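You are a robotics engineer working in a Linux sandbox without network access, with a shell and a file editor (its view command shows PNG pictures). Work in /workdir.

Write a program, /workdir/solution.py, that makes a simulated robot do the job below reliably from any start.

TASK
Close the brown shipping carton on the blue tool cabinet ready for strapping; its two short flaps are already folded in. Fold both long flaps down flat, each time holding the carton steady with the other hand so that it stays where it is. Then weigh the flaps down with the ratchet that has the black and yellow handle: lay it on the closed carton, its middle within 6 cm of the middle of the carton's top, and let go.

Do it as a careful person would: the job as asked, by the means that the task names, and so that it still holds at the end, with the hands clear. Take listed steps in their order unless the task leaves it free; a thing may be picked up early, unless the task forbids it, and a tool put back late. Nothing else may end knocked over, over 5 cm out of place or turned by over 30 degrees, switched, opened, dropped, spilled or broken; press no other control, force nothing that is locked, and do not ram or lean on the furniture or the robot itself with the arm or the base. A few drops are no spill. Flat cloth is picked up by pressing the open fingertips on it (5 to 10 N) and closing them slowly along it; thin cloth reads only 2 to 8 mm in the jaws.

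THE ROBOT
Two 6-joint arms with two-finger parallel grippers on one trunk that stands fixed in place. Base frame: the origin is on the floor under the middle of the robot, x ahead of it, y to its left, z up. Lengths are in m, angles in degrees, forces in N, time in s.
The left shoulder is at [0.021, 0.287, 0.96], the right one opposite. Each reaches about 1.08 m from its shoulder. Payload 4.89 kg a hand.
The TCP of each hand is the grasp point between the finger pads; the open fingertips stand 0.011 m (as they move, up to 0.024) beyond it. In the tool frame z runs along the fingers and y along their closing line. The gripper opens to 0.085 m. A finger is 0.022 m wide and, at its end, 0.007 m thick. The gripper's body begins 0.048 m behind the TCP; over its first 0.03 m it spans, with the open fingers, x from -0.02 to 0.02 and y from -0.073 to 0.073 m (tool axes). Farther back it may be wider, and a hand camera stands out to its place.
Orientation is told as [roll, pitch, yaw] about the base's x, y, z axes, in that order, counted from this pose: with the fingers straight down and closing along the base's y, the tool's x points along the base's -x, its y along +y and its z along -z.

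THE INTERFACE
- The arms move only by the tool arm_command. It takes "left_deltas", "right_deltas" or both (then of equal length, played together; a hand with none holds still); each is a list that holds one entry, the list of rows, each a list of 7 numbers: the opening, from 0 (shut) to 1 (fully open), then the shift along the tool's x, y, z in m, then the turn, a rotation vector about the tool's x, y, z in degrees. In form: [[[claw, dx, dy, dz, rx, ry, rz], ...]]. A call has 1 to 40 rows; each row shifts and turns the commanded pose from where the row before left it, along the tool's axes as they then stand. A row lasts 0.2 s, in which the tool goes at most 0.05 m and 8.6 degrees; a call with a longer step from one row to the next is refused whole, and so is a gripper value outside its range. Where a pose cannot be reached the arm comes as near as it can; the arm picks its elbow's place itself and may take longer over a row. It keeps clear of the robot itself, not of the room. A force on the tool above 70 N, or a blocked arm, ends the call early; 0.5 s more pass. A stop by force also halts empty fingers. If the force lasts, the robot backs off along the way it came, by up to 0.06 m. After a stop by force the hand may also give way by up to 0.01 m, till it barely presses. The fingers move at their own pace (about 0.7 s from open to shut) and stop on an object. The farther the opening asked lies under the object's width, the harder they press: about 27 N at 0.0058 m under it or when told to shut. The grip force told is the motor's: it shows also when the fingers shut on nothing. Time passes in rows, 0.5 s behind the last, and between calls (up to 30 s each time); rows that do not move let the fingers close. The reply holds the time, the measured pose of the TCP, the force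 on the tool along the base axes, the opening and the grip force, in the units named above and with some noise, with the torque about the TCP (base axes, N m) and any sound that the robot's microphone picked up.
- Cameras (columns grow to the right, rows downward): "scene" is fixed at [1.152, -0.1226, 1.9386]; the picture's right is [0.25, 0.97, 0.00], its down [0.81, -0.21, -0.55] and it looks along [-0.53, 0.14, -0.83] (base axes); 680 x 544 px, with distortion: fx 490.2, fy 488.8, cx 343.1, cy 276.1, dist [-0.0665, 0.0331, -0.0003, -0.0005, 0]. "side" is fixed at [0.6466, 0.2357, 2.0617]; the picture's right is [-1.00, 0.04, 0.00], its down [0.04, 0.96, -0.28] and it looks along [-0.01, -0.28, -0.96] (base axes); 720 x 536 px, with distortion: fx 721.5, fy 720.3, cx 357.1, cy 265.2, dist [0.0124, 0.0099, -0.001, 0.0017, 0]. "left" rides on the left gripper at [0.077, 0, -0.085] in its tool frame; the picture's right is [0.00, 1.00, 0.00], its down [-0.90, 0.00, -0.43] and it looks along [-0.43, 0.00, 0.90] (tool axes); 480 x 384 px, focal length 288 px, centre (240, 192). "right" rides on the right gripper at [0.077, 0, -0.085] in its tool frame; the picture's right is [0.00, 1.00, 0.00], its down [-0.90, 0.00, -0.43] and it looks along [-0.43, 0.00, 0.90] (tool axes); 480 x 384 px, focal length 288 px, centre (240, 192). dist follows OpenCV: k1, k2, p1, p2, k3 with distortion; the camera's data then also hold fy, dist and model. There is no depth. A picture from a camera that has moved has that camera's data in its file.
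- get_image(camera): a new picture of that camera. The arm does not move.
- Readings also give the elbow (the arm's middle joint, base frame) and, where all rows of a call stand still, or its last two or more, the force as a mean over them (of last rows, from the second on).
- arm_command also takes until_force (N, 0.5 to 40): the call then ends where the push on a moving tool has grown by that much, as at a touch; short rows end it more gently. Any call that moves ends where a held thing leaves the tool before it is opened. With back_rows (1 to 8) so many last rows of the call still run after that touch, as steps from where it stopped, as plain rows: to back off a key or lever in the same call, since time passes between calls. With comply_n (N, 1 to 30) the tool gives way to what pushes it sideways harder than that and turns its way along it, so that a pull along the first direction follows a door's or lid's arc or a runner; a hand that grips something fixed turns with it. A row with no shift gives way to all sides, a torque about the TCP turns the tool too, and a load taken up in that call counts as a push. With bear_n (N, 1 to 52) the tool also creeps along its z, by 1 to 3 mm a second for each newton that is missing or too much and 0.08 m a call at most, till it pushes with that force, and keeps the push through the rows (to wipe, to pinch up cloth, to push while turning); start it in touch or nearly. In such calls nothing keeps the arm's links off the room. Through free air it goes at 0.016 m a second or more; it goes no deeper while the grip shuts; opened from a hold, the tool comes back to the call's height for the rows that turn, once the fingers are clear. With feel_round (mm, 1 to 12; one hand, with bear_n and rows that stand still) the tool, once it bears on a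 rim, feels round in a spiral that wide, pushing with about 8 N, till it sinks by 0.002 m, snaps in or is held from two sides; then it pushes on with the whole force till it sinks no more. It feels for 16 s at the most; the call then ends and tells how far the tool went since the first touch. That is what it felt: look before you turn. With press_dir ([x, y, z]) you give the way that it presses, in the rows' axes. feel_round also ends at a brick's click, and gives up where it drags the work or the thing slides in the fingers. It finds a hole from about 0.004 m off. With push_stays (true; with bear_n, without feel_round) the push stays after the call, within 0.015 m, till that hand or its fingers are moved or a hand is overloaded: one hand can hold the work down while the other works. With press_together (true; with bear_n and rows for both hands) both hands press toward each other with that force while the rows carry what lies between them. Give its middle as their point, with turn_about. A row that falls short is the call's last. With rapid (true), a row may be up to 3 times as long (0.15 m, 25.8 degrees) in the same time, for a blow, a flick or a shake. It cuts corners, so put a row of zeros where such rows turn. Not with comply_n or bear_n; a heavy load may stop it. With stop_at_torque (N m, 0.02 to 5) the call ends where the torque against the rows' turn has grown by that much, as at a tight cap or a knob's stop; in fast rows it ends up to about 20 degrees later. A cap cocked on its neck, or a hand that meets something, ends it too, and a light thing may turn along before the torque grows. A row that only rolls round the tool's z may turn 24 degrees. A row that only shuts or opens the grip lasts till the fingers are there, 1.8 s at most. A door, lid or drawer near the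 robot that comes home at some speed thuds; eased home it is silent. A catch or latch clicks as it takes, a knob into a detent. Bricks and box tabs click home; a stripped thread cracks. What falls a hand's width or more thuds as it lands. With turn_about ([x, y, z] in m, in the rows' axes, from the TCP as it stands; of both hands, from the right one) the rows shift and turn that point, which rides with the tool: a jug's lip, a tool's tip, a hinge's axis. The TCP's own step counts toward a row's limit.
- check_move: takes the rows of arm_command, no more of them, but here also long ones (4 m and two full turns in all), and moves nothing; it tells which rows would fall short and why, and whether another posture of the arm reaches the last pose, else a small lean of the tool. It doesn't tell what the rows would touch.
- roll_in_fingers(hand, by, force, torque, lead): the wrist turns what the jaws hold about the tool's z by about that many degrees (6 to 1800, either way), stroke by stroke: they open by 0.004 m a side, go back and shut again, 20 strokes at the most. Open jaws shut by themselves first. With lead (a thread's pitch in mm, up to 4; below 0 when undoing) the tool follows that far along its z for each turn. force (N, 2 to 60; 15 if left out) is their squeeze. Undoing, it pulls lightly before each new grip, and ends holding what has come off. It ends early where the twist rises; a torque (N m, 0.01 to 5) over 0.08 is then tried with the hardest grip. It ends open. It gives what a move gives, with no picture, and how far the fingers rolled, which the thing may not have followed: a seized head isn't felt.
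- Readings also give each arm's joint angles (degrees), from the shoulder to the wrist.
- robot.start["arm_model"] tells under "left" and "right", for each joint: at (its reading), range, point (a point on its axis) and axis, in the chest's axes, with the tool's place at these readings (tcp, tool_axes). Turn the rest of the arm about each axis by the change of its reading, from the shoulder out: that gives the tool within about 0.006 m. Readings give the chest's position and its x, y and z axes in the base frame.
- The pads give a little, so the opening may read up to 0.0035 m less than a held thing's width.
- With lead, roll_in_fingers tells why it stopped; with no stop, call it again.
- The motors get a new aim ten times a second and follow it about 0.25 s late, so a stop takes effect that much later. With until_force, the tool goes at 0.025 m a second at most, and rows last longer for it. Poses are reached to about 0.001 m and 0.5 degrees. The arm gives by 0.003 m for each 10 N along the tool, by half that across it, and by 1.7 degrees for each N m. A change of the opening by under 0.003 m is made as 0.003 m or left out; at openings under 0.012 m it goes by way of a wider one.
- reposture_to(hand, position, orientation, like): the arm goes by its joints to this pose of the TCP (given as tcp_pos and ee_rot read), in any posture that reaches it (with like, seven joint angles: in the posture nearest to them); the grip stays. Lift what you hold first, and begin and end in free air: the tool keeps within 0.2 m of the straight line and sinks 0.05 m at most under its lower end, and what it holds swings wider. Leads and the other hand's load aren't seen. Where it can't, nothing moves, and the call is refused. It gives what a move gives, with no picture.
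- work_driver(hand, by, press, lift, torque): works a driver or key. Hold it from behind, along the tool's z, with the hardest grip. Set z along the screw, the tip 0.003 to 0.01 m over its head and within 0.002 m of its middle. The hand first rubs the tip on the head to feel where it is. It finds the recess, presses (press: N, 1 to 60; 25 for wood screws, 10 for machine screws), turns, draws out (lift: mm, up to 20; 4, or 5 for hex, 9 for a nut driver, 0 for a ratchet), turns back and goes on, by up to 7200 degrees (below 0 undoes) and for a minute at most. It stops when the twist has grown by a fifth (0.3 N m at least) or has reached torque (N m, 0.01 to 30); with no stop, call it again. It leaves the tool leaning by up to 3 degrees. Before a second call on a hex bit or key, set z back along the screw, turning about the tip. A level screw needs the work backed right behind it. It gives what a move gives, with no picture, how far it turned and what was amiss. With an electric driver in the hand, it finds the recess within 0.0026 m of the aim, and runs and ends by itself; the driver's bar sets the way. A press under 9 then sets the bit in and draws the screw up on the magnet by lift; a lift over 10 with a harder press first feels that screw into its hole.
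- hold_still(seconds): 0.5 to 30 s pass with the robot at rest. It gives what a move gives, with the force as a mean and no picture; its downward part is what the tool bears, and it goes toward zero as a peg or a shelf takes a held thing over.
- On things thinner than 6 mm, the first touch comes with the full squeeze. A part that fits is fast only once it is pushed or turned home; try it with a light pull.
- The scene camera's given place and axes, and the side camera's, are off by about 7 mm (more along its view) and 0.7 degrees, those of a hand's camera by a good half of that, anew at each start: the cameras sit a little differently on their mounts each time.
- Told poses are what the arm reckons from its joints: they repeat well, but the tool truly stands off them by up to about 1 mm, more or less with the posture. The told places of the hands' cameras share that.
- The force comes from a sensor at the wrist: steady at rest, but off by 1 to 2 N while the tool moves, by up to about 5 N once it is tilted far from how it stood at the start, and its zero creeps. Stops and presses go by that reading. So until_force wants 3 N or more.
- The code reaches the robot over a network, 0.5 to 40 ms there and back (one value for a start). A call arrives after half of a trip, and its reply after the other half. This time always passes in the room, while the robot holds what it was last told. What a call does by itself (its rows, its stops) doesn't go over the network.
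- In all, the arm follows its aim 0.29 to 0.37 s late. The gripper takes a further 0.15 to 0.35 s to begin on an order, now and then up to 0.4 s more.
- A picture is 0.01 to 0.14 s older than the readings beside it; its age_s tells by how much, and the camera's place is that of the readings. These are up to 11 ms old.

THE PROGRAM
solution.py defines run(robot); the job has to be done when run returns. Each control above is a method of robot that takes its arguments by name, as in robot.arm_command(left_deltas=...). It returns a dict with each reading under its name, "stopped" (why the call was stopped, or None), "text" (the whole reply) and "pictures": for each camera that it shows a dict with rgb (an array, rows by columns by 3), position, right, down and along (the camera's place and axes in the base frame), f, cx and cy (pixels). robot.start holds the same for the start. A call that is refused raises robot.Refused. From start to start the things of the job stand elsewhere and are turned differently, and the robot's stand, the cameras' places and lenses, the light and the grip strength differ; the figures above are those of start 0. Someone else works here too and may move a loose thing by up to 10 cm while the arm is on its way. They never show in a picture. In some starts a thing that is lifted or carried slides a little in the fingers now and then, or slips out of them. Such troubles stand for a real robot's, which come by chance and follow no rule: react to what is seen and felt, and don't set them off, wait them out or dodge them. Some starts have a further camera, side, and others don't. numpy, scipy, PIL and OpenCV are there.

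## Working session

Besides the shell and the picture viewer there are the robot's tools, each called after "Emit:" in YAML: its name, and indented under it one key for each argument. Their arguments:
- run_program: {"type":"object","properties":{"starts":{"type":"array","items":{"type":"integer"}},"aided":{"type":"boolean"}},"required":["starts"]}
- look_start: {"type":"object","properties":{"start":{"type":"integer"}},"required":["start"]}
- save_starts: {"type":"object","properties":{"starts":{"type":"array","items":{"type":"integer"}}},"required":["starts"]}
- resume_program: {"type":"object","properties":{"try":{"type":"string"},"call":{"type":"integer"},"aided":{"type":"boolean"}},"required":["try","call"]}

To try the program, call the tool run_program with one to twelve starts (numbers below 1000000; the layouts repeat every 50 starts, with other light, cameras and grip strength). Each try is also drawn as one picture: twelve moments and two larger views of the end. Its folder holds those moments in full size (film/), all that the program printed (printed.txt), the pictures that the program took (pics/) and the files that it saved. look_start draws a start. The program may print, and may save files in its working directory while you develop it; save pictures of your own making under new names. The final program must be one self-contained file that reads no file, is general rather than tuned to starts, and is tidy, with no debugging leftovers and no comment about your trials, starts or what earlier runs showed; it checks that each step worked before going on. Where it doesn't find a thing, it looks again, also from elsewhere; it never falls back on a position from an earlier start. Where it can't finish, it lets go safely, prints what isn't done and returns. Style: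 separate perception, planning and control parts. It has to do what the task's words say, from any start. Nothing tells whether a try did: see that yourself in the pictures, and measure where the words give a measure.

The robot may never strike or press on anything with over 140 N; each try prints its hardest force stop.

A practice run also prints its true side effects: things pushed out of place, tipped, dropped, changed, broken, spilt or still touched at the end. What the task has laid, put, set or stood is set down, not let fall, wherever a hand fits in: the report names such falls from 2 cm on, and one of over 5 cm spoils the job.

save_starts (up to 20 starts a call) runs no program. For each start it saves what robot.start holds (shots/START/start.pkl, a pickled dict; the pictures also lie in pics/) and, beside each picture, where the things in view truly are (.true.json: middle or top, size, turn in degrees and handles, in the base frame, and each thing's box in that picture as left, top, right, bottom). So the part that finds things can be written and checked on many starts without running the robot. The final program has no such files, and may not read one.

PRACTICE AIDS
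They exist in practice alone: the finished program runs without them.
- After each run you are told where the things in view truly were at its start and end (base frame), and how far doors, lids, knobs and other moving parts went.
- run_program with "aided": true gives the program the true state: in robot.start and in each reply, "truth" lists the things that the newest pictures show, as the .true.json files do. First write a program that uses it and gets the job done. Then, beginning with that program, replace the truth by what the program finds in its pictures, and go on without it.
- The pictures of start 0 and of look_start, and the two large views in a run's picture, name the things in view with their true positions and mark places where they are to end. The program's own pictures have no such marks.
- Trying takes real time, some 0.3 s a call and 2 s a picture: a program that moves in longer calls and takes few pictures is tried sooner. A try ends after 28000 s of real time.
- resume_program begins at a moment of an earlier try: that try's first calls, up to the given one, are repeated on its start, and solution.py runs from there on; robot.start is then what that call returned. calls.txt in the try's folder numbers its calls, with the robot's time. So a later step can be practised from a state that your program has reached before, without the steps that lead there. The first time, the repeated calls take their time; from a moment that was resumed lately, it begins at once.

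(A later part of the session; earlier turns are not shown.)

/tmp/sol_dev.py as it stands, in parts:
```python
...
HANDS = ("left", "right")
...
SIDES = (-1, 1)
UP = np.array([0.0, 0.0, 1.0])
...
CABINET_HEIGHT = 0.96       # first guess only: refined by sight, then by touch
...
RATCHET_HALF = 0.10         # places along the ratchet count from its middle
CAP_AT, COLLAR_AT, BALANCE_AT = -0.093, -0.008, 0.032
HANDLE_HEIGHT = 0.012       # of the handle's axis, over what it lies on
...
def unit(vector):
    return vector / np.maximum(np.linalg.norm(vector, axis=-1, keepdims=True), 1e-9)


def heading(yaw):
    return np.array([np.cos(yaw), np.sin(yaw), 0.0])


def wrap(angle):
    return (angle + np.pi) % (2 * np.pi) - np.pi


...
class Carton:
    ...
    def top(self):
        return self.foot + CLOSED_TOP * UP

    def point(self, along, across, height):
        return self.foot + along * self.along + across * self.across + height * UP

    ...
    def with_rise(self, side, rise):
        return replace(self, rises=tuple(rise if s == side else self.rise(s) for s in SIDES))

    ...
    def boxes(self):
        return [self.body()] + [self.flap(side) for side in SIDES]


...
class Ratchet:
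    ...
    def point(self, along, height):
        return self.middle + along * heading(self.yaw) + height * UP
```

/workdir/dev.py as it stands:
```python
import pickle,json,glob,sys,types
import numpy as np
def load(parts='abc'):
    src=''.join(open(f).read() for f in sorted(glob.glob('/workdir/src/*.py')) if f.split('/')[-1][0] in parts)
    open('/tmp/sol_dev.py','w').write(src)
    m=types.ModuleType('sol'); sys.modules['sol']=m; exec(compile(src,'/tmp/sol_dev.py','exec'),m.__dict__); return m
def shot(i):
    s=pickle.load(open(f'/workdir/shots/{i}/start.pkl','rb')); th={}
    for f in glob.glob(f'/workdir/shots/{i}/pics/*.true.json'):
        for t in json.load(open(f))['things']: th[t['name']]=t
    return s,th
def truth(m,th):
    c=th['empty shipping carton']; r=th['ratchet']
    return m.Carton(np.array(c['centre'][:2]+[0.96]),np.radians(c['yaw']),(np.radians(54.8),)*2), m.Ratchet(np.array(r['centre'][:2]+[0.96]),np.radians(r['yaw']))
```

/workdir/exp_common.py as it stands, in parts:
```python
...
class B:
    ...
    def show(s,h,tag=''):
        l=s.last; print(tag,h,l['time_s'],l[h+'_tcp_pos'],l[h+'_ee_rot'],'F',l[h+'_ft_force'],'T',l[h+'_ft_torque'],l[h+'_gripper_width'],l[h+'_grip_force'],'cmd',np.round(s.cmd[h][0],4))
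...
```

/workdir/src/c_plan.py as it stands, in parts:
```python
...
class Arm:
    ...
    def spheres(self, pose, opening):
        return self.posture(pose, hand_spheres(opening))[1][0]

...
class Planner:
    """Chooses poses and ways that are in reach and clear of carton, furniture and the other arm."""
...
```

View /workdir/v/a.png

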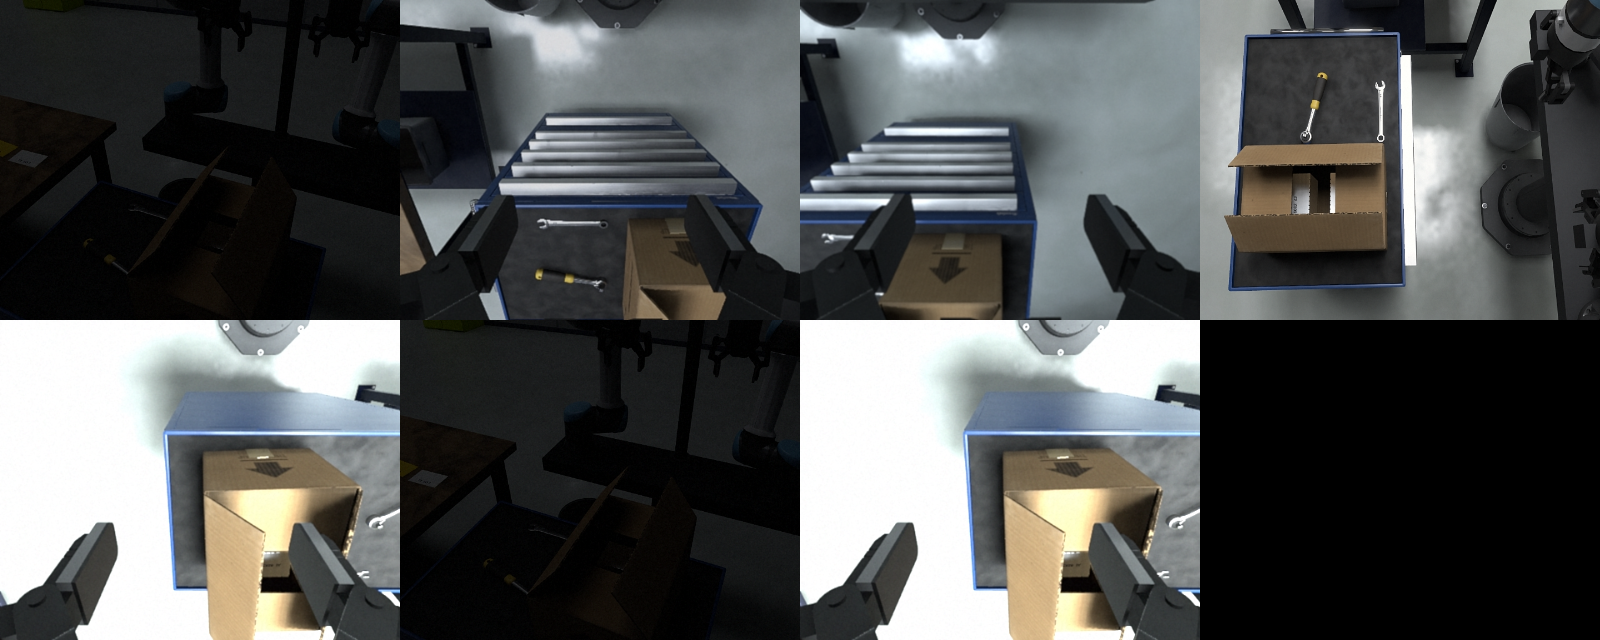

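```bash
cd /workdir
cat > src/b_see.py <<'E'
# =============================================================================
# Perception
# =============================================================================

CARDBOARD = np.array([0.205, 0.28])     # log(R/G) and log(G/B), against the picture's grey
FIXED_CAMERA_ERROR = np.array([0.006, 0.006, 0.010, 0.010, 0.010, 0.010])
HAND_CAMERA_ERROR = 0.5 * FIXED_CAMERA_ERROR


def well_exposed(picture):
    brightness = picture["rgb"].max(axis=2)
    return brightness.mean() > 45 and np.mean(brightness > 250) < 0.25


def sample(image, pixels, outside=0.0):
    """The image's values at an array of pixels of shape (rows, columns, 2)."""
    return cv2.remap(image, pixels.astype(np.float32), None, cv2.INTER_LINEAR,
                     borderMode=cv2.BORDER_CONSTANT, borderValue=outside)


class View:
    """One picture with its camera, sorted into cardboard, yellow and what the robot hides."""

    def __init__(self, camera, picture, robot_spheres):
        self.camera = camera
        self.eye = np.array(picture["position"], float)
        self.axes = np.array([picture["right"], picture["down"], picture["along"]], float)
        self.focal = np.array([picture["f"], picture.get("fy", picture["f"])])
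        self.centre = np.array([picture["cx"], picture["cy"]])
        self.distortion = np.array(picture.get("dist", np.zeros(5)), float)
        self.error = HAND_CAMERA_ERROR if camera in HANDS else FIXED_CAMERA_ERROR
        self.correction = np.zeros(6)       # shift and turn of the camera, in its own axes
        self._sort_colours(picture["rgb"].astype(np.float32))
        self._find_hidden(robot_spheres)

    def _sort_colours(self, rgb):
        rgb = cv2.GaussianBlur(rgb * np.float32(np.clip(100 / (rgb.mean() + 1), 1, 8)), (0, 0), 0.9) + 6
        self.logs = np.log(rgb)
        tint = -np.diff(self.logs, axis=2)
        brightness = rgb.max(axis=2)
        plain, grey = tint[::3, ::3][np.abs(brightness[::3, ::3] - 140) < 105], np.zeros(2)
        for radius in (0.19, 0.12, 0.08):
            near = plain[np.linalg.norm(plain - grey, axis=1) < radius]
            grey = np.median(near, axis=0) if len(near) > 200 else grey
        tint = tint - grey
        brown = tint @ CARDBOARD / (CARDBOARD @ CARDBOARD)
        astray = np.linalg.norm(tint - brown[..., None] * CARDBOARD, axis=2)
        self.cardboard = ((brown > 0.5) & (astray < 0.15)).astype(np.float32)
        self.warmth = (rgb[..., 0] - rgb[..., 2] * np.exp(grey.sum())).astype(np.float32)
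        self.yellow = (tint[..., 1] > 0.3) & (tint[..., 1] - tint[..., 0] > 0.27) & (tint[..., 0] > -0.05)
        self.yellow &= brightness > 55

    def _find_hidden(self, spheres):
        height, width = self.cardboard.shape
        grid = np.stack(np.meshgrid(np.arange(1.5, width, 4), np.arange(1.5, height, 4)), axis=-1)
        offsets = spheres[:, :3] - self.eye
        distance = np.linalg.norm(offsets, axis=1)
        apart = distance > spheres[:, 3] + 0.015
        grazing = np.sqrt(distance[apart] ** 2 - spheres[apart, 3] ** 2)
        hit = (self.rays(grid.reshape(-1, 2)) @ offsets[apart].T > grazing).any(axis=1)
        self.visible = 1 - cv2.resize(hit.reshape(grid.shape[:2]).astype(np.float32), (width, height))

    def project(self, points, correction=None):
        """The pixels of the points."""
        correction = self.correction if correction is None else correction
        local = (points - self.eye) @ self.axes.T - correction[:3]
        local = local - np.cross(correction[3:], local)
        flat = np.clip(local[..., :2] / np.maximum(local[..., 2:], 0.02), -3, 3)
        square = np.minimum(np.sum(flat ** 2, axis=-1, keepdims=True), 1)
        k1, k2 = self.distortion[:2]
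        return self.centre + self.focal * flat * (1 + k1 * square + k2 * square ** 2)

    def rays(self, pixels):
        seen = flat = (pixels - self.centre) / self.focal
        k1, k2 = self.distortion[:2]
        for _ in range(4):
            square = np.minimum(np.sum(flat ** 2, axis=1, keepdims=True), 1)
            flat = seen / (1 + k1 * square + k2 * square ** 2)
        local = np.c_[flat, np.ones(len(flat))]
        return unit((local + np.cross(self.correction[3:], local)) @ self.axes)

    def on_level(self, pixels, height):
        """The points at that height which the pixels show."""
        eye, rays = self.eye + self.correction[:3] @ self.axes, self.rays(pixels)
        return eye + rays * (height - eye[2]) / np.minimum(rays[:, 2:], -0.05)

    def silhouette(self, carton):
        mask = np.zeros(self.cardboard.shape, np.uint8)
        for box in carton.boxes():
            corners = np.round(self.project(box.corners()) * 8).astype(np.int32)
            cv2.fillConvexPoly(mask, cv2.convexHull(corners), 1, shift=3)
        return mask


# --- the carton

def carton_guesses(views, height):
    """Rough poses: where a carton's footprint best fits the space that looks brown from everywhere."""
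    cell = 0.012
    xs, ys = np.arange(0.15, 1.3, cell), np.arange(-0.8, 0.8, cell)
    grid = np.stack(np.meshgrid(xs, ys, [0.0], indexing="ij"), axis=-1)[:, :, 0]
    brown, plain = np.zeros((2,) + grid.shape[:2], np.float32)
    for view, level in product(views, height + np.array([0.02, 0.09, 0.16])):
        pixels = view.project(grid + level * UP)
        seen, cardboard = sample(view.visible, pixels), sample(view.cardboard, pixels)
        brown += seen * cardboard
        plain += seen * (1 - cardboard)
    evidence = (brown - 2.5 * plain) / (brown + plain + 1)
    span = np.arange(-18, 19) * cell
    offsets = np.stack(np.meshgrid(span, span, [0.0], indexing="ij"), axis=-1)[:, :, 0]
    peaks = []
    for yaw in np.radians(range(0, 180, 10)):
        footprint = Carton(-0.05 * UP, yaw, (0, 0)).body().distance(offsets) < 0
        score = cv2.filter2D(evidence, -1, (footprint / footprint.sum()).astype(np.float32))
        row, column = np.unravel_index(np.argmax(score), score.shape)
        peaks.append((score[row, column], Carton(np.array([xs[row], ys[column], height]), yaw, (1.0, 1.0))))
    guesses = []
    for _, peak in sorted(peaks, key=lambda peak: -peak[0]):
        if all(abs(wrap(2 * (peak.yaw - guess.yaw))) > np.radians(50) for guess in guesses):
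            guesses.append(peak)
    return guesses[:4]


def outline(view, carton, reach):
    """Samples of the carton's outline and the brown region's edge beside each.

    Gives the samples as weights of the carton's corners, and for each the outward
    direction in the picture and the pixel at which the edge was found.
    """
    corners = np.concatenate([box.corners() for box in carton.boxes()])
    pixels = view.project(corners)
    weights, normals = [], []
    for first in range(0, len(corners), 8):
        own = pixels[first:first + 8]
        hull = first + cv2.convexHull(own.astype(np.float32), returnPoints=False).ravel()
        for a, b in zip(hull, np.roll(hull, -1)):
            normal = unit(np.array([[0, 1], [-1, 0]]) @ (pixels[b] - pixels[a]))
            normal *= np.sign(normal @ (pixels[a] - own.mean(axis=0)))
            count = int(np.linalg.norm(corners[b] - corners[a]) / 0.012)
            for part in np.linspace(0, 1, count + 2)[1:-1]:
                weights.append(np.eye(len(corners))[a] * (1 - part) + np.eye(len(corners))[b] * part)
                normals.append(normal)
    weights, normals = np.array(weights), np.array(normals)
    points = view.project(weights @ corners)
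    steps = np.arange(-reach - 4, reach + 5)
    lines = points[:, None] + steps[:, None] * normals[:, None]

    covered = sample(view.silhouette(carton).astype(np.float32), lines)
    free = (covered[:, steps >= 2][:, :6].max(axis=1) < 0.5) & (covered[:, steps == -3][:, 0] > 0.5)
    cardboard, warmth, visible = (sample(image, lines) for image in (view.cardboard, view.warmth, view.visible))
    border = (cardboard[:, :-8] - cardboard[:, 8:] > 0.8) & (np.minimum(visible[:, :-8], visible[:, 8:]) > 0.99)
    drop = (warmth[:, 3:-5] - warmth[:, 5:-3]) / np.maximum(warmth[:, :-8], 5)
    strength = border * np.minimum(drop, 1) * (1 - 0.5 * np.abs(steps[4:-4]) / reach)
    best = strength.argmax(axis=1)
    found = free & (strength.max(axis=1) > 0.1)
    edges = points + steps[4:-4][best, None] * normals
    return weights[found], normals[found], edges[found]


def align_carton(views, carton, reaches=(30, 20, 12, 8, 5, 4)):
    """The carton moved onto the edges in the views; corrects the views' cameras along with it."""
    def moved(change):
        return Carton(carton.foot + change[:3], carton.yaw + change[3],
                      tuple(np.maximum(0, np.add(carton.rises, change[4:]))))

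    def corners(change):
        return np.concatenate([box.corners() for box in moved(change).boxes()])

    nudges = 1e-4 * np.eye(6)
    for reach in reaches:
        spread = np.concatenate([[0.05, 0.05, 0.02, 0.3, 0.15, 0.15]] + [view.error for view in views])
        offset = np.concatenate([np.zeros(6)] + [view.correction for view in views])
        rows, targets = [np.diag(1 / spread)], [-offset / spread]
        base, nudged = corners(np.zeros(6)), [corners(nudge) for nudge in nudges]
        for index, view in enumerate(views, 1):
            weights, normals, edges = outline(view, carton, reach)
            pixels = view.project(weights @ base)
            variants = [view.project(weights @ other) for other in nudged]
            variants += [view.project(weights @ base, view.correction + nudge) for nudge in nudges]
            slopes = np.sum((variants - pixels) * normals, axis=2).T / 1e-4
            miss = np.sum((edges - pixels) * normals, axis=1)
            trust = 0.3 / np.sqrt(1 + (3 * miss / reach) ** 2)
            block = np.zeros((len(miss), len(spread)))
            block[:, :6], block[:, 6 * index:6 * index + 6] = slopes[:, :6], slopes[:, 6:]
            rows.append(block * trust[:, None])
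            targets.append(miss * trust)
        step = np.linalg.lstsq(np.concatenate(rows), np.concatenate(targets), rcond=None)[0].reshape(-1, 6)
        carton = moved(step[0])
        for view, change in zip(views, step[1:]):
            view.correction = view.correction + change
    return carton


def best_rises(views, carton):
    """The carton with each long flap at the rise that covers most brown and least else."""
    gains = [view.visible * (2 * view.cardboard - 1) * np.sum((view.eye - carton.top) ** 2)
             / view.focal.prod() for view in views]
    for side in SIDES:
        trials = [carton.with_rise(side, rise) for rise in np.radians(range(0, 130, 8))]
        carton = max(trials, key=lambda trial: sum(
            cv2.mean(gain, mask)[0] * cv2.countNonZero(mask)
            for gain, mask in zip(gains, (view.silhouette(trial) for view in views))))
    return carton


def agreement(views, carton):
    """From 0 to 1: how far the carton's outline has brown just inside and none just outside."""
    inside, outside, seen = 0.0, 0.0, np.ones(2)
    for view in views:
        mask = view.silhouette(carton)
        inner, outer = (cv2.distanceTransform(image, cv2.DIST_L2, 3) for image in (mask, 1 - mask))
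        bands = [view.visible * ((depth > 2) & (depth < 7)) for depth in (inner, outer)]
        inside += np.sum(bands[0] * view.cardboard)
        outside += np.sum(bands[1] * view.cardboard)
        seen += [band.sum() for band in bands]
    return (inside / seen[0] - outside / seen[1]) * min(1, seen[0] / 2500)


def find_carton(views, known=None):
    """The carton as the views show it, or None; `known` is where it was last seen."""
    def fit(guess):
        for view in views:
            view.correction = np.zeros(6)
        carton = align_carton(views, guess)
        carton = align_carton(views, best_rises(views, carton), (12, 8, 5, 4, 3))
        return agreement(views, carton), carton, [view.correction for view in views]

    fits = [fit(known)] if known else []
    if not fits or fits[0][0] < 0.88:
        for guess in carton_guesses(views, known.foot[2] if known else CABINET_HEIGHT):
            fits.append(fit(best_rises(views, guess)))
            if fits[-1][0] >= 0.88:
                break
    score, carton, corrections = max(fits, key=lambda entry: entry[0])
    for view, correction in zip(views, corrections):
        view.correction = correction if score > 0.7 else np.zeros(6)
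    return carton if score > 0.7 else None


# --- the ratchet

def yellow_spots(view):
    """The middles and the areas, in pixels, of the yellow patches."""
    mask = cv2.morphologyEx(view.yellow.astype(np.uint8), cv2.MORPH_CLOSE, np.ones((3, 3)))
    _, _, stats, middles = cv2.connectedComponentsWithStats(mask)
    areas = stats[1:, cv2.CC_STAT_AREA]
    largest = [k for k in np.argsort(-areas)[:25] if areas[k] >= 6]
    return middles[1:][largest], areas[largest]


def ratchet_likeness(view, ratchet):
    """How well the view shows a dark grip behind the collar and a shaft before it; 0 if not at all."""
    def colours(first, last, asides):
        points = np.array([[ratchet.point(along, HANDLE_HEIGHT) + aside * heading(ratchet.yaw + np.pi / 2)
                            for aside in asides] for along in np.linspace(first, last, 10)])
        return sample(view.logs, view.project(points), outside=4.0)

    def standing_out(first, last):
        body, ground = colours(first, last, (-0.004, 0, 0.004)), colours(first, last, (-0.024, 0.024))
        contrast = np.linalg.norm(body[:, :, None] - ground[:, None], axis=3).min(axis=2).max(axis=1)
        return np.minimum(contrast, 1).mean()

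    grip = colours(CAP_AT + 0.018, COLLAR_AT - 0.022, (-0.003, 0, 0.003))[..., 0].mean()
    collar = colours(COLLAR_AT - 0.003, COLLAR_AT + 0.003, (-0.003, 0, 0.003))[..., 0].mean()
    if collar - grip < 0.35:
        return 0.0
    beyond_collar = standing_out(COLLAR_AT + 0.022, RATCHET_HALF - 0.008)
    beyond_cap = standing_out(CAP_AT - 0.09, CAP_AT - 0.02)
    return max(0.0, beyond_collar - beyond_cap)


def find_ratchet(view, carton):
    """The ratchet on the cabinet or on the carton, from its two yellow parts; or None."""
    middles, areas = yellow_spots(view)
    if len(middles) < 2:
        return None
    best, best_score = None, 0.12
    for level in (carton.foot[2], carton.top[2]):
        spots = view.on_level(middles, level + HANDLE_HEIGHT)
        sizes = np.sqrt(areas) * ((spots - view.eye) @ view.axes[2]) / view.focal[0]
        for cap, collar in permutations(np.flatnonzero((sizes > 0.006) & (sizes < 0.04)), 2):
            span = spots[collar] - spots[cap]
            stretch = np.linalg.norm(span) / (COLLAR_AT - CAP_AT) - 1
            if abs(stretch) > 0.2:
                continue
            middle = spots[collar] - COLLAR_AT * unit(span) - HANDLE_HEIGHT * UP
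            apart = carton.body().distance(np.r_[middle[:2], carton.top[2]])
            if not (apart < 0.01 if level == carton.top[2] else 0.01 < apart < 0.5):
                continue
            ratchet = Ratchet(middle, np.arctan2(span[1], span[0]))
            score = ratchet_likeness(view, ratchet) * (1 - 3 * abs(stretch))
            if score > best_score:
                best, best_score = ratchet, score
    return best


def collar_seen(view, expected):
    """Where the yellow collar is, at the height of the point where it is expected; None if not near."""
    middles, areas = yellow_spots(view)
    if not len(middles):
        return None
    spots = view.on_level(middles, expected[2])
    sizes = np.sqrt(areas) * ((spots - view.eye) @ view.axes[2]) / view.focal[0]
    misses = np.where(sizes > 0.008, np.linalg.norm(spots - expected, axis=1), np.inf)
    return spots[np.argmin(misses)] if misses.min() < 0.03 else None


E
cat > t_see.py <<'E'
import dev,time,sys,numpy as np
m=dev.load('abc'); np.set_printoptions(precision=1,suppress=True,linewidth=200)
cams=sys.argv[1].split(','); E=[]
for i in (map(int,sys.argv[2:]) if len(sys.argv)>2 else range(40)):
    s,th=dev.shot(i); c,r=dev.truth(m,th); P=m.Planner(s)
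    sp=np.concatenate([P.arms[h].spheres(np.r_[s[h+'_tcp_pos'],0,0,0],0.085) for h in m.HANDS]); sp=sp[sp[:,0]>0.2]
    t=time.time(); V=[m.View(k,p,sp) for k,p in s['pictures'].items() if k in cams]
    f=m.find_carton(V); t=time.time()-t
    if f is None: print(i,'NONE'); continue
    e=np.r_[(f.foot-c.foot)*1000,np.degrees(m.wrap(2*(f.yaw-c.yaw))/2),np.degrees(f.rises)-54.8]; E.append(e); ag=m.agreement(V,f)
    rs=[]; bad=False
    for v in V:
        q=m.find_ratchet(v,f)
        if q is None: rs.append('-')
        else:
            d=(q.middle-r.middle)*1000; a=np.degrees(m.wrap(q.yaw-r.yaw)); rs.append('%.0f,%.0f,%.0f'%(d@m.heading(r.yaw),d@m.heading(r.yaw+np.pi/2),a)); bad|=np.linalg.norm(d)>25 or abs(a)>10
    if len(sys.argv)>2 or bad or ag<0.88 or np.abs(e[:3]).max()>8 or np.abs(e[3:]).max()>4 or i<6: print(i,'%.1fs'%t,e,'%.2f'%ag,rs)
print('mean',np.mean(E,0),'sd',np.std(E,0),'max',np.abs(E).max(0))
E
python3 t_see.py scene,side,left,right
```

```text
0 1.2s [ 6.3 -0.3 -1.3  0.1 -0.3 -0.6] 0.98 ['-4,-6,-0', '-2,-9,2', '-', '-3,-9,1']
1 1.1s [ 1.2  3.6 -4.4 -0.1 -0.   0. ] 0.98 ['-', '-', '0,3,0', '-0,4,-1']
2 1.0s [ 1.1 -0.9 -1.   0.6 -0.5  0.5] 0.99 ['-1,-2,-1', '-', '5,1,-0', '-0,2,-0']
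3 1.0s [ 1.9 -0.8  0.4 -0.1 -0.2 -0.8] 0.99 ['-1,0,1', '-', '-9,-1,1', '-6,0,1']
4 1.0s [ 3.4 -1.5 -8.6 -0.2  0.8 -0.9] 0.98 ['-', '-', '6,-2,0', '2,-2,1']
5 0.9s [ 3.9  0.7 -5.6  0.  -0.4  0.2] 0.99 ['1,-0,0', '6,5,0', '5,2,0', '3,-0,-0']
12 1.1s [ 0.3  1.  -1.3 -0.3  0.9 -0.4] 0.99 ['9,-1,-1', '-2,1,-2', '-101,8,176', '-1,1,-1']
14 1.2s [-2.1 -3.7 -9.1  0.4 -0.2  0.4] 0.98 ['-7,-3,-0', '-6,-4,-0', '-1,0,1', '-3,-2,0']
30 1.0s [-0.9 -3.1 -2.   0.3  0.5 -0.3] 0.89 ['228,176,-163', '-5,4,1', '-', '-6,-2,0']
35 1.2s [ 7.6  2.4 -9.3 -0.5  0.3  0.6] 0.99 ['-4,-7,-1', '-', '-7,-7,1', '-6,-8,1']
mean [ 1.6 -0.5 -2.8 -0.  -0.2 -0.1] sd [2.8 2.  3.  0.4 0.5 0.6] max [7.6 4.4 9.3 1.  2.1 1.8]
```

```bash
cd /workdir && cat src/a_head.py
```

```text
"""Close the carton's long flaps and weigh them down with the ratchet.

One hand clamps an end of the carton, a finger on its top and a finger on its
wall, while the other sweeps a long flap down about its crease; then the same
for the second flap. The ratchet is taken at its balance point and laid across
the seam.

The file has four parts: shapes and geometry, perception, planning, control.
Lengths are in metres, angles in radians and forces in newtons. A tool pose is
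six numbers: the TCP, the tool's lean (a level rotation vector) and its turn
about the vertical.
"""
from dataclasses import dataclass, replace
from itertools import permutations, product

import cv2
import numpy as np
from scipy.spatial.distance import cdist
from scipy.spatial.transform import Rotation

# =============================================================================
# Shapes and geometry
# =============================================================================

HANDS = ("left", "right")
OTHER = {"left": "right", "right": "left"}
SIDES = (-1, 1)
UP = np.array([0.0, 0.0, 1.0])
TOOL_DOWN = np.diag([-1.0, 1.0, -1.0])

CABINET_HEIGHT = 0.96       # first guess only: refined by sight, then by touch

HALF_LENGTH, HALF_WIDTH = 0.164, 0.114      # of the carton
CARD = 0.004                # thickness of the board
SHORT_TOP = 0.184           # top of the short flaps, over the carton's foot
CLOSED_TOP = 0.189          # top of the flat long flaps
FLAP_REACH = 0.111          # from a flap's crease to its free edge
FLAT = np.radians(10)       # a flap that rises less than this is down

RATCHET_HALF = 0.10         # places along the ratchet count from its middle
CAP_AT, COLLAR_AT, BALANCE_AT = -0.093, -0.008, 0.032
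HANDLE_HEIGHT = 0.012       # of the handle's axis, over what it lies on
SHAFT_HEIGHT = 0.009

FULL_OPENING = 0.085
PAD_HALF_WIDTH, PAD_THICKNESS = 0.011, 0.007


def unit(vector):
    return vector / np.maximum(np.linalg.norm(vector, axis=-1, keepdims=True), 1e-9)


def heading(yaw):
    return np.array([np.cos(yaw), np.sin(yaw), 0.0])


def wrap(angle):
    return (angle + np.pi) % (2 * np.pi) - np.pi


def axes_of(poses):
    """The tool's axes (as columns) at one pose or at an array of poses."""
    flat = np.reshape(poses, (-1, 6))
    lean = Rotation.from_rotvec(np.c_[flat[:, 3:5], np.zeros(len(flat))]).as_matrix()
    turn = Rotation.from_rotvec(np.outer(flat[:, 5], UP)).as_matrix()
    return (lean @ turn @ TOOL_DOWN).reshape(np.shape(poses)[:-1] + (3, 3))


def pose_of(position, axes):
    pivot = np.cross(-UP, axes[:, 2])
    lean = unit(pivot) * np.arctan2(np.linalg.norm(pivot), -axes[2, 2])
    turn = Rotation.from_rotvec(lean).as_matrix().T @ axes @ TOOL_DOWN
    return np.r_[position, lean[:2], np.arctan2(turn[1, 0], turn[0, 0])]


def tool_axes(pointing, closing):
    """Axes of a tool whose fingers point and close along the given directions."""
    z = unit(pointing)
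    y = unit(closing - z * (closing @ z))
    return np.c_[np.cross(y, z), y, z]


def shifted(pose, shift):
    return np.r_[pose[:3] + shift, pose[3:]]


def densify(poses, step, turn=np.radians(7)):
    """Poses along straight lines through the given ones, the first included."""
    path = [np.asarray(poses[0])]
    for start, goal in zip(poses, poses[1:]):
        change = goal - start
        swing = np.linalg.norm(change[3:5]) + abs(change[5])
        count = max(1, int(np.ceil(max(np.linalg.norm(change[:3]) / step, swing / turn))))
        path.extend(start + change * k / count for k in range(1, count + 1))


def tip_reach(opening):
    """How far the fingertips stand beyond the TCP; the fingers swing on links."""
    return np.sqrt(0.0575 ** 2 - (opening / 2 - 0.0055) ** 2) - 0.033


@dataclass(frozen=True)
class Box:
    middle: np.ndarray
    axes: np.ndarray
    half: np.ndarray

    def distance(self, points):
        """Signed distance of the points from the box."""
        beyond = np.abs((points - self.middle) @ self.axes) - self.half
        return (np.linalg.norm(np.maximum(beyond, 0), axis=-1)
                + np.minimum(beyond.max(axis=-1), 0))

    def corners(self):
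        return self.middle + (np.array(list(product(SIDES, repeat=3))) * self.half) @ self.axes.T


@dataclass(frozen=True)
class Carton:
    foot: np.ndarray        # the middle of its bottom
    yaw: float              # of its long axis
    rises: tuple            # of the long flaps over the level, in the order of SIDES

    @property
    def along(self):
        return heading(self.yaw)

    @property
    def across(self):
        return heading(self.yaw + np.pi / 2)

    @property
    def top(self):
        return self.foot + CLOSED_TOP * UP

    def point(self, along, across, height):
        return self.foot + along * self.along + across * self.across + height * UP

    def rise(self, side):
        return self.rises[SIDES.index(side)]

    def with_rise(self, side, rise):
        return replace(self, rises=tuple(rise if s == side else self.rise(s) for s in SIDES))

    def standing(self):
        return [side for side in SIDES if self.rise(side) > FLAT]

    def crease(self, side, rise):
        """A long flap's crease, the direction to its free edge and its outer normal."""
        inward = -side * self.across
        return (self.point(0, side * (HALF_WIDTH - CARD / 2), CLOSED_TOP - CARD / 2),
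                inward * np.cos(rise) + UP * np.sin(rise),
                UP * np.cos(rise) - inward * np.sin(rise))

    def body(self):
        return Box(self.point(0, 0, SHORT_TOP / 2), np.c_[self.along, self.across, UP],
                   np.array([HALF_LENGTH, HALF_WIDTH, SHORT_TOP / 2]))

    def flap(self, side):
        crease, outward, normal = self.crease(side, self.rise(side))
        return Box(crease + outward * FLAP_REACH / 2, np.c_[self.along, outward, normal],
                   np.array([HALF_LENGTH, FLAP_REACH / 2, CARD / 2]))

    def boxes(self):
        return [self.body()] + [self.flap(side) for side in SIDES]


@dataclass(frozen=True)
class Ratchet:
    middle: np.ndarray      # under its middle, on the surface that bears it
    yaw: float              # from its handle to its head

    def point(self, along, height):
        return self.middle + along * heading(self.yaw) + height * UP
```

```bash
cd /workdir && cat src/b_see.py
```

```text
# =============================================================================
# Perception
# =============================================================================

CARDBOARD = np.array([0.205, 0.28])     # log(R/G) and log(G/B), against the picture's grey
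FIXED_CAMERA_ERROR = np.array([0.006, 0.006, 0.010, 0.010, 0.010, 0.010])
HAND_CAMERA_ERROR = 0.5 * FIXED_CAMERA_ERROR


def well_exposed(picture):
    brightness = picture["rgb"].max(axis=2)
    return brightness.mean() > 45 and np.mean(brightness > 250) < 0.25


def sample(image, pixels, outside=0.0):
    """The image's values at an array of pixels of shape (rows, columns, 2)."""
    return cv2.remap(image, pixels.astype(np.float32), None, cv2.INTER_LINEAR,
                     borderMode=cv2.BORDER_CONSTANT, borderValue=outside)


class View:
    """One picture with its camera, sorted into cardboard, yellow and what the robot hides."""

    def __init__(self, camera, picture, robot_spheres):
        self.camera = camera
        self.eye = np.array(picture["position"], float)
        self.axes = np.array([picture["right"], picture["down"], picture["along"]], float)
        self.focal = np.array([picture["f"], picture.get("fy", picture["f"])])
        self.centre = np.array([picture["cx"], picture["cy"]])
        self.distortion = np.array(picture.get("dist", np.zeros(5)), float)
        self.error = HAND_CAMERA_ERROR if camera in HANDS else FIXED_CAMERA_ERROR
        self.correction = np.zeros(6)       # shift and turn of the camera, in its own axes
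        self._sort_colours(picture["rgb"].astype(np.float32))
        self._find_hidden(robot_spheres)

    def _sort_colours(self, rgb):
        rgb = cv2.GaussianBlur(rgb * np.float32(np.clip(100 / (rgb.mean() + 1), 1, 8)), (0, 0), 0.9) + 6
        self.logs = np.log(rgb)
        tint = -np.diff(self.logs, axis=2)
        brightness = rgb.max(axis=2)
        plain, grey = tint[::3, ::3][np.abs(brightness[::3, ::3] - 140) < 105], np.zeros(2)
        for radius in (0.19, 0.12, 0.08):
            near = plain[np.linalg.norm(plain - grey, axis=1) < radius]
            grey = np.median(near, axis=0) if len(near) > 200 else grey
        tint = tint - grey
        brown = tint @ CARDBOARD / (CARDBOARD @ CARDBOARD)
        astray = np.linalg.norm(tint - brown[..., None] * CARDBOARD, axis=2)
        self.cardboard = ((brown > 0.5) & (astray < 0.15)).astype(np.float32)
        self.warmth = (rgb[..., 0] - rgb[..., 2] * np.exp(grey.sum())).astype(np.float32)
        self.yellow = (tint[..., 1] > 0.3) & (tint[..., 1] - tint[..., 0] > 0.27) & (tint[..., 0] > -0.05)
        self.yellow &= brightness > 55

    def _find_hidden(self, spheres):
        height, width = self.cardboard.shape
        grid = np.stack(np.meshgrid(np.arange(1.5, width, 4), np.arange(1.5, height, 4)), axis=-1)
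        offsets = spheres[:, :3] - self.eye
        distance = np.linalg.norm(offsets, axis=1)
        apart = distance > spheres[:, 3] + 0.015
        grazing = np.sqrt(distance[apart] ** 2 - spheres[apart, 3] ** 2)
        hit = (self.rays(grid.reshape(-1, 2)) @ offsets[apart].T > grazing).any(axis=1)
        self.visible = 1 - cv2.resize(hit.reshape(grid.shape[:2]).astype(np.float32), (width, height))

    def project(self, points, correction=None):
        """The pixels of the points."""
        correction = self.correction if correction is None else correction
        local = (points - self.eye) @ self.axes.T - correction[:3]
        local = local - np.cross(correction[3:], local)
        flat = np.clip(local[..., :2] / np.maximum(local[..., 2:], 0.02), -3, 3)
        square = np.minimum(np.sum(flat ** 2, axis=-1, keepdims=True), 1)
        k1, k2 = self.distortion[:2]
        return self.centre + self.focal * flat * (1 + k1 * square + k2 * square ** 2)

    def rays(self, pixels):
        seen = flat = (pixels - self.centre) / self.focal
        k1, k2 = self.distortion[:2]
        for _ in range(4):
            square = np.minimum(np.sum(flat ** 2, axis=1, keepdims=True), 1)
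            flat = seen / (1 + k1 * square + k2 * square ** 2)
        local = np.c_[flat, np.ones(len(flat))]
        return unit((local + np.cross(self.correction[3:], local)) @ self.axes)

    def on_level(self, pixels, height):
        """The points at that height which the pixels show."""
        eye, rays = self.eye + self.correction[:3] @ self.axes, self.rays(pixels)
        return eye + rays * (height - eye[2]) / np.minimum(rays[:, 2:], -0.05)

    def silhouette(self, carton):
        mask = np.zeros(self.cardboard.shape, np.uint8)
        for box in carton.boxes():
            corners = np.round(self.project(box.corners()) * 8).astype(np.int32)
            cv2.fillConvexPoly(mask, cv2.convexHull(corners), 1, shift=3)
        return mask


# --- the carton

def carton_guesses(views, height):
    """Rough poses: where a carton's footprint best fits the space that looks brown from everywhere."""
    cell = 0.012
    xs, ys = np.arange(0.15, 1.3, cell), np.arange(-0.8, 0.8, cell)
    grid = np.stack(np.meshgrid(xs, ys, [0.0], indexing="ij"), axis=-1)[:, :, 0]
    brown, plain = np.zeros((2,) + grid.shape[:2], np.float32)
    for view, level in product(views, height + np.array([0.02, 0.09, 0.16])):
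        pixels = view.project(grid + level * UP)
        seen, cardboard = sample(view.visible, pixels), sample(view.cardboard, pixels)
        brown += seen * cardboard
        plain += seen * (1 - cardboard)
    evidence = (brown - 2.5 * plain) / (brown + plain + 1)
    span = np.arange(-18, 19) * cell
    offsets = np.stack(np.meshgrid(span, span, [0.0], indexing="ij"), axis=-1)[:, :, 0]
    peaks = []
    for yaw in np.radians(range(0, 180, 10)):
        footprint = Carton(-0.05 * UP, yaw, (0, 0)).body().distance(offsets) < 0
        score = cv2.filter2D(evidence, -1, (footprint / footprint.sum()).astype(np.float32))
        row, column = np.unravel_index(np.argmax(score), score.shape)
        peaks.append((score[row, column], Carton(np.array([xs[row], ys[column], height]), yaw, (1.0, 1.0))))
    guesses = []
    for _, peak in sorted(peaks, key=lambda peak: -peak[0]):
        if all(abs(wrap(2 * (peak.yaw - guess.yaw))) > np.radians(50) for guess in guesses):
            guesses.append(peak)
    return guesses[:4]


def outline(view, carton, reach):
    """Samples of the carton's outline and the brown region's edge beside each.

    Gives the samples as weights of the carton's corners, and for each the outward
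    direction in the picture and the pixel at which the edge was found.
    """
    corners = np.concatenate([box.corners() for box in carton.boxes()])
    pixels = view.project(corners)
    weights, normals = [], []
    for first in range(0, len(corners), 8):
        own = pixels[first:first + 8]
        hull = first + cv2.convexHull(own.astype(np.float32), returnPoints=False).ravel()
        for a, b in zip(hull, np.roll(hull, -1)):
            normal = unit(np.array([[0, 1], [-1, 0]]) @ (pixels[b] - pixels[a]))
            normal *= np.sign(normal @ (pixels[a] - own.mean(axis=0)))
            count = int(np.linalg.norm(corners[b] - corners[a]) / 0.012)
            for part in np.linspace(0, 1, count + 2)[1:-1]:
                weights.append(np.eye(len(corners))[a] * (1 - part) + np.eye(len(corners))[b] * part)
                normals.append(normal)
    weights, normals = np.array(weights), np.array(normals)
    points = view.project(weights @ corners)
    steps = np.arange(-reach - 4, reach + 5)
    lines = points[:, None] + steps[:, None] * normals[:, None]

    covered = sample(view.silhouette(carton).astype(np.float32), lines)
    free = (covered[:, steps >= 2][:, :6].max(axis=1) < 0.5) & (covered[:, steps == -3][:, 0] > 0.5)
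    cardboard, warmth, visible = (sample(image, lines) for image in (view.cardboard, view.warmth, view.visible))
    border = (cardboard[:, :-8] - cardboard[:, 8:] > 0.8) & (np.minimum(visible[:, :-8], visible[:, 8:]) > 0.99)
    drop = (warmth[:, 3:-5] - warmth[:, 5:-3]) / np.maximum(warmth[:, :-8], 5)
    strength = border * np.minimum(drop, 1) * (1 - 0.5 * np.abs(steps[4:-4]) / reach)
    best = strength.argmax(axis=1)
    found = free & (strength.max(axis=1) > 0.1)
    edges = points + steps[4:-4][best, None] * normals
    return weights[found], normals[found], edges[found]


def align_carton(views, carton, reaches=(30, 20, 12, 8, 5, 4)):
    """The carton moved onto the edges in the views; corrects the views' cameras along with it."""
    def moved(change):
        return Carton(carton.foot + change[:3], carton.yaw + change[3],
                      tuple(np.maximum(0, np.add(carton.rises, change[4:]))))

    def corners(change):
        return np.concatenate([box.corners() for box in moved(change).boxes()])

    nudges = 1e-4 * np.eye(6)
    for reach in reaches:
        spread = np.concatenate([[0.05, 0.05, 0.02, 0.3, 0.15, 0.15]] + [view.error for view in views])
        offset = np.concatenate([np.zeros(6)] + [view.correction for view in views])
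        rows, targets = [np.diag(1 / spread)], [-offset / spread]
        base, nudged = corners(np.zeros(6)), [corners(nudge) for nudge in nudges]
        for index, view in enumerate(views, 1):
            weights, normals, edges = outline(view, carton, reach)
            pixels = view.project(weights @ base)
            variants = [view.project(weights @ other) for other in nudged]
            variants += [view.project(weights @ base, view.correction + nudge) for nudge in nudges]
            slopes = np.sum((variants - pixels) * normals, axis=2).T / 1e-4
            miss = np.sum((edges - pixels) * normals, axis=1)
            trust = 0.3 / np.sqrt(1 + (3 * miss / reach) ** 2)
            block = np.zeros((len(miss), len(spread)))
            block[:, :6], block[:, 6 * index:6 * index + 6] = slopes[:, :6], slopes[:, 6:]
            rows.append(block * trust[:, None])
            targets.append(miss * trust)
        step = np.linalg.lstsq(np.concatenate(rows), np.concatenate(targets), rcond=None)[0].reshape(-1, 6)
        carton = moved(step[0])
        for view, change in zip(views, step[1:]):
            view.correction = view.correction + change
    return carton


def best_rises(views, carton):
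    """The carton with each long flap at the rise that covers most brown and least else."""
    gains = [view.visible * (2 * view.cardboard - 1) * np.sum((view.eye - carton.top) ** 2)
             / view.focal.prod() for view in views]
    for side in SIDES:
        trials = [carton.with_rise(side, rise) for rise in np.radians(range(0, 130, 8))]
        carton = max(trials, key=lambda trial: sum(
            cv2.mean(gain, mask)[0] * cv2.countNonZero(mask)
            for gain, mask in zip(gains, (view.silhouette(trial) for view in views))))
    return carton


def agreement(views, carton):
    """From 0 to 1: how far the carton's outline has brown just inside and none just outside."""
    inside, outside, seen = 0.0, 0.0, np.ones(2)
    for view in views:
        mask = view.silhouette(carton)
        inner, outer = (cv2.distanceTransform(image, cv2.DIST_L2, 3) for image in (mask, 1 - mask))
        bands = [view.visible * ((depth > 2) & (depth < 7)) for depth in (inner, outer)]
        inside += np.sum(bands[0] * view.cardboard)
        outside += np.sum(bands[1] * view.cardboard)
        seen += [band.sum() for band in bands]
    return (inside / seen[0] - outside / seen[1]) * min(1, seen[0] / 2500)


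def find_carton(views, known=None):
    """The carton as the views show it, or None; `known` is where it was last seen."""
    def fit(guess):
        for view in views:
            view.correction = np.zeros(6)
        carton = align_carton(views, guess)
        carton = align_carton(views, best_rises(views, carton), (12, 8, 5, 4, 3))
        return agreement(views, carton), carton, [view.correction for view in views]

    fits = [fit(known)] if known else []
    if not fits or fits[0][0] < 0.88:
        for guess in carton_guesses(views, known.foot[2] if known else CABINET_HEIGHT):
            fits.append(fit(best_rises(views, guess)))
            if fits[-1][0] >= 0.88:
                break
    score, carton, corrections = max(fits, key=lambda entry: entry[0])
    for view, correction in zip(views, corrections):
        view.correction = correction if score > 0.7 else np.zeros(6)
    return carton if score > 0.7 else None


# --- the ratchet

def yellow_spots(view):
    """The middles and the areas, in pixels, of the yellow patches."""
    mask = cv2.morphologyEx(view.yellow.astype(np.uint8), cv2.MORPH_CLOSE, np.ones((3, 3)))
    _, _, stats, middles = cv2.connectedComponentsWithStats(mask)
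    areas = stats[1:, cv2.CC_STAT_AREA]
    largest = [k for k in np.argsort(-areas)[:25] if areas[k] >= 6]
    return middles[1:][largest], areas[largest]


def ratchet_likeness(view, ratchet):
    """How well the view shows a dark grip behind the collar and a shaft before it; 0 if not at all."""
    def colours(first, last, asides):
        points = np.array([[ratchet.point(along, HANDLE_HEIGHT) + aside * heading(ratchet.yaw + np.pi / 2)
                            for aside in asides] for along in np.linspace(first, last, 10)])
        return sample(view.logs, view.project(points), outside=4.0)

    def standing_out(first, last):
        body, ground = colours(first, last, (-0.004, 0, 0.004)), colours(first, last, (-0.024, 0.024))
        contrast = np.linalg.norm(body[:, :, None] - ground[:, None], axis=3).min(axis=2).max(axis=1)
        return np.minimum(contrast, 1).mean()

    grip = colours(CAP_AT + 0.018, COLLAR_AT - 0.022, (-0.003, 0, 0.003))[..., 0].mean()
    collar = colours(COLLAR_AT - 0.003, COLLAR_AT + 0.003, (-0.003, 0, 0.003))[..., 0].mean()
    if collar - grip < 0.35:
        return 0.0
    beyond_collar = standing_out(COLLAR_AT + 0.022, RATCHET_HALF - 0.008)
    beyond_cap = standing_out(CAP_AT - 0.09, CAP_AT - 0.02)
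    return max(0.0, beyond_collar - beyond_cap)


def find_ratchet(view, carton):
    """The ratchet on the cabinet or on the carton, from its two yellow parts; or None."""
    middles, areas = yellow_spots(view)
    if len(middles) < 2:
        return None
    best, best_score = None, 0.12
    for level in (carton.foot[2], carton.top[2]):
        spots = view.on_level(middles, level + HANDLE_HEIGHT)
        sizes = np.sqrt(areas) * ((spots - view.eye) @ view.axes[2]) / view.focal[0]
        for cap, collar in permutations(np.flatnonzero((sizes > 0.006) & (sizes < 0.04)), 2):
            span = spots[collar] - spots[cap]
            stretch = np.linalg.norm(span) / (COLLAR_AT - CAP_AT) - 1
            if abs(stretch) > 0.2:
                continue
            middle = spots[collar] - COLLAR_AT * unit(span) - HANDLE_HEIGHT * UP
            apart = carton.body().distance(np.r_[middle[:2], carton.top[2]])
            if not (apart < 0.01 if level == carton.top[2] else 0.01 < apart < 0.5):
                continue
            ratchet = Ratchet(middle, np.arctan2(span[1], span[0]))
            score = ratchet_likeness(view, ratchet) * (1 - 3 * abs(stretch))
            if score > best_score:
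                best, best_score = ratchet, score
    return best


def collar_seen(view, expected):
    """Where the yellow collar is, at the height of the point where it is expected; None if not near."""
    middles, areas = yellow_spots(view)
    if not len(middles):
        return None
    spots = view.on_level(middles, expected[2])
    sizes = np.sqrt(areas) * ((spots - view.eye) @ view.axes[2]) / view.focal[0]
    misses = np.where(sizes > 0.008, np.linalg.norm(spots - expected, axis=1), np.inf)
    return spots[np.argmin(misses)] if misses.min() < 0.03 else None
```

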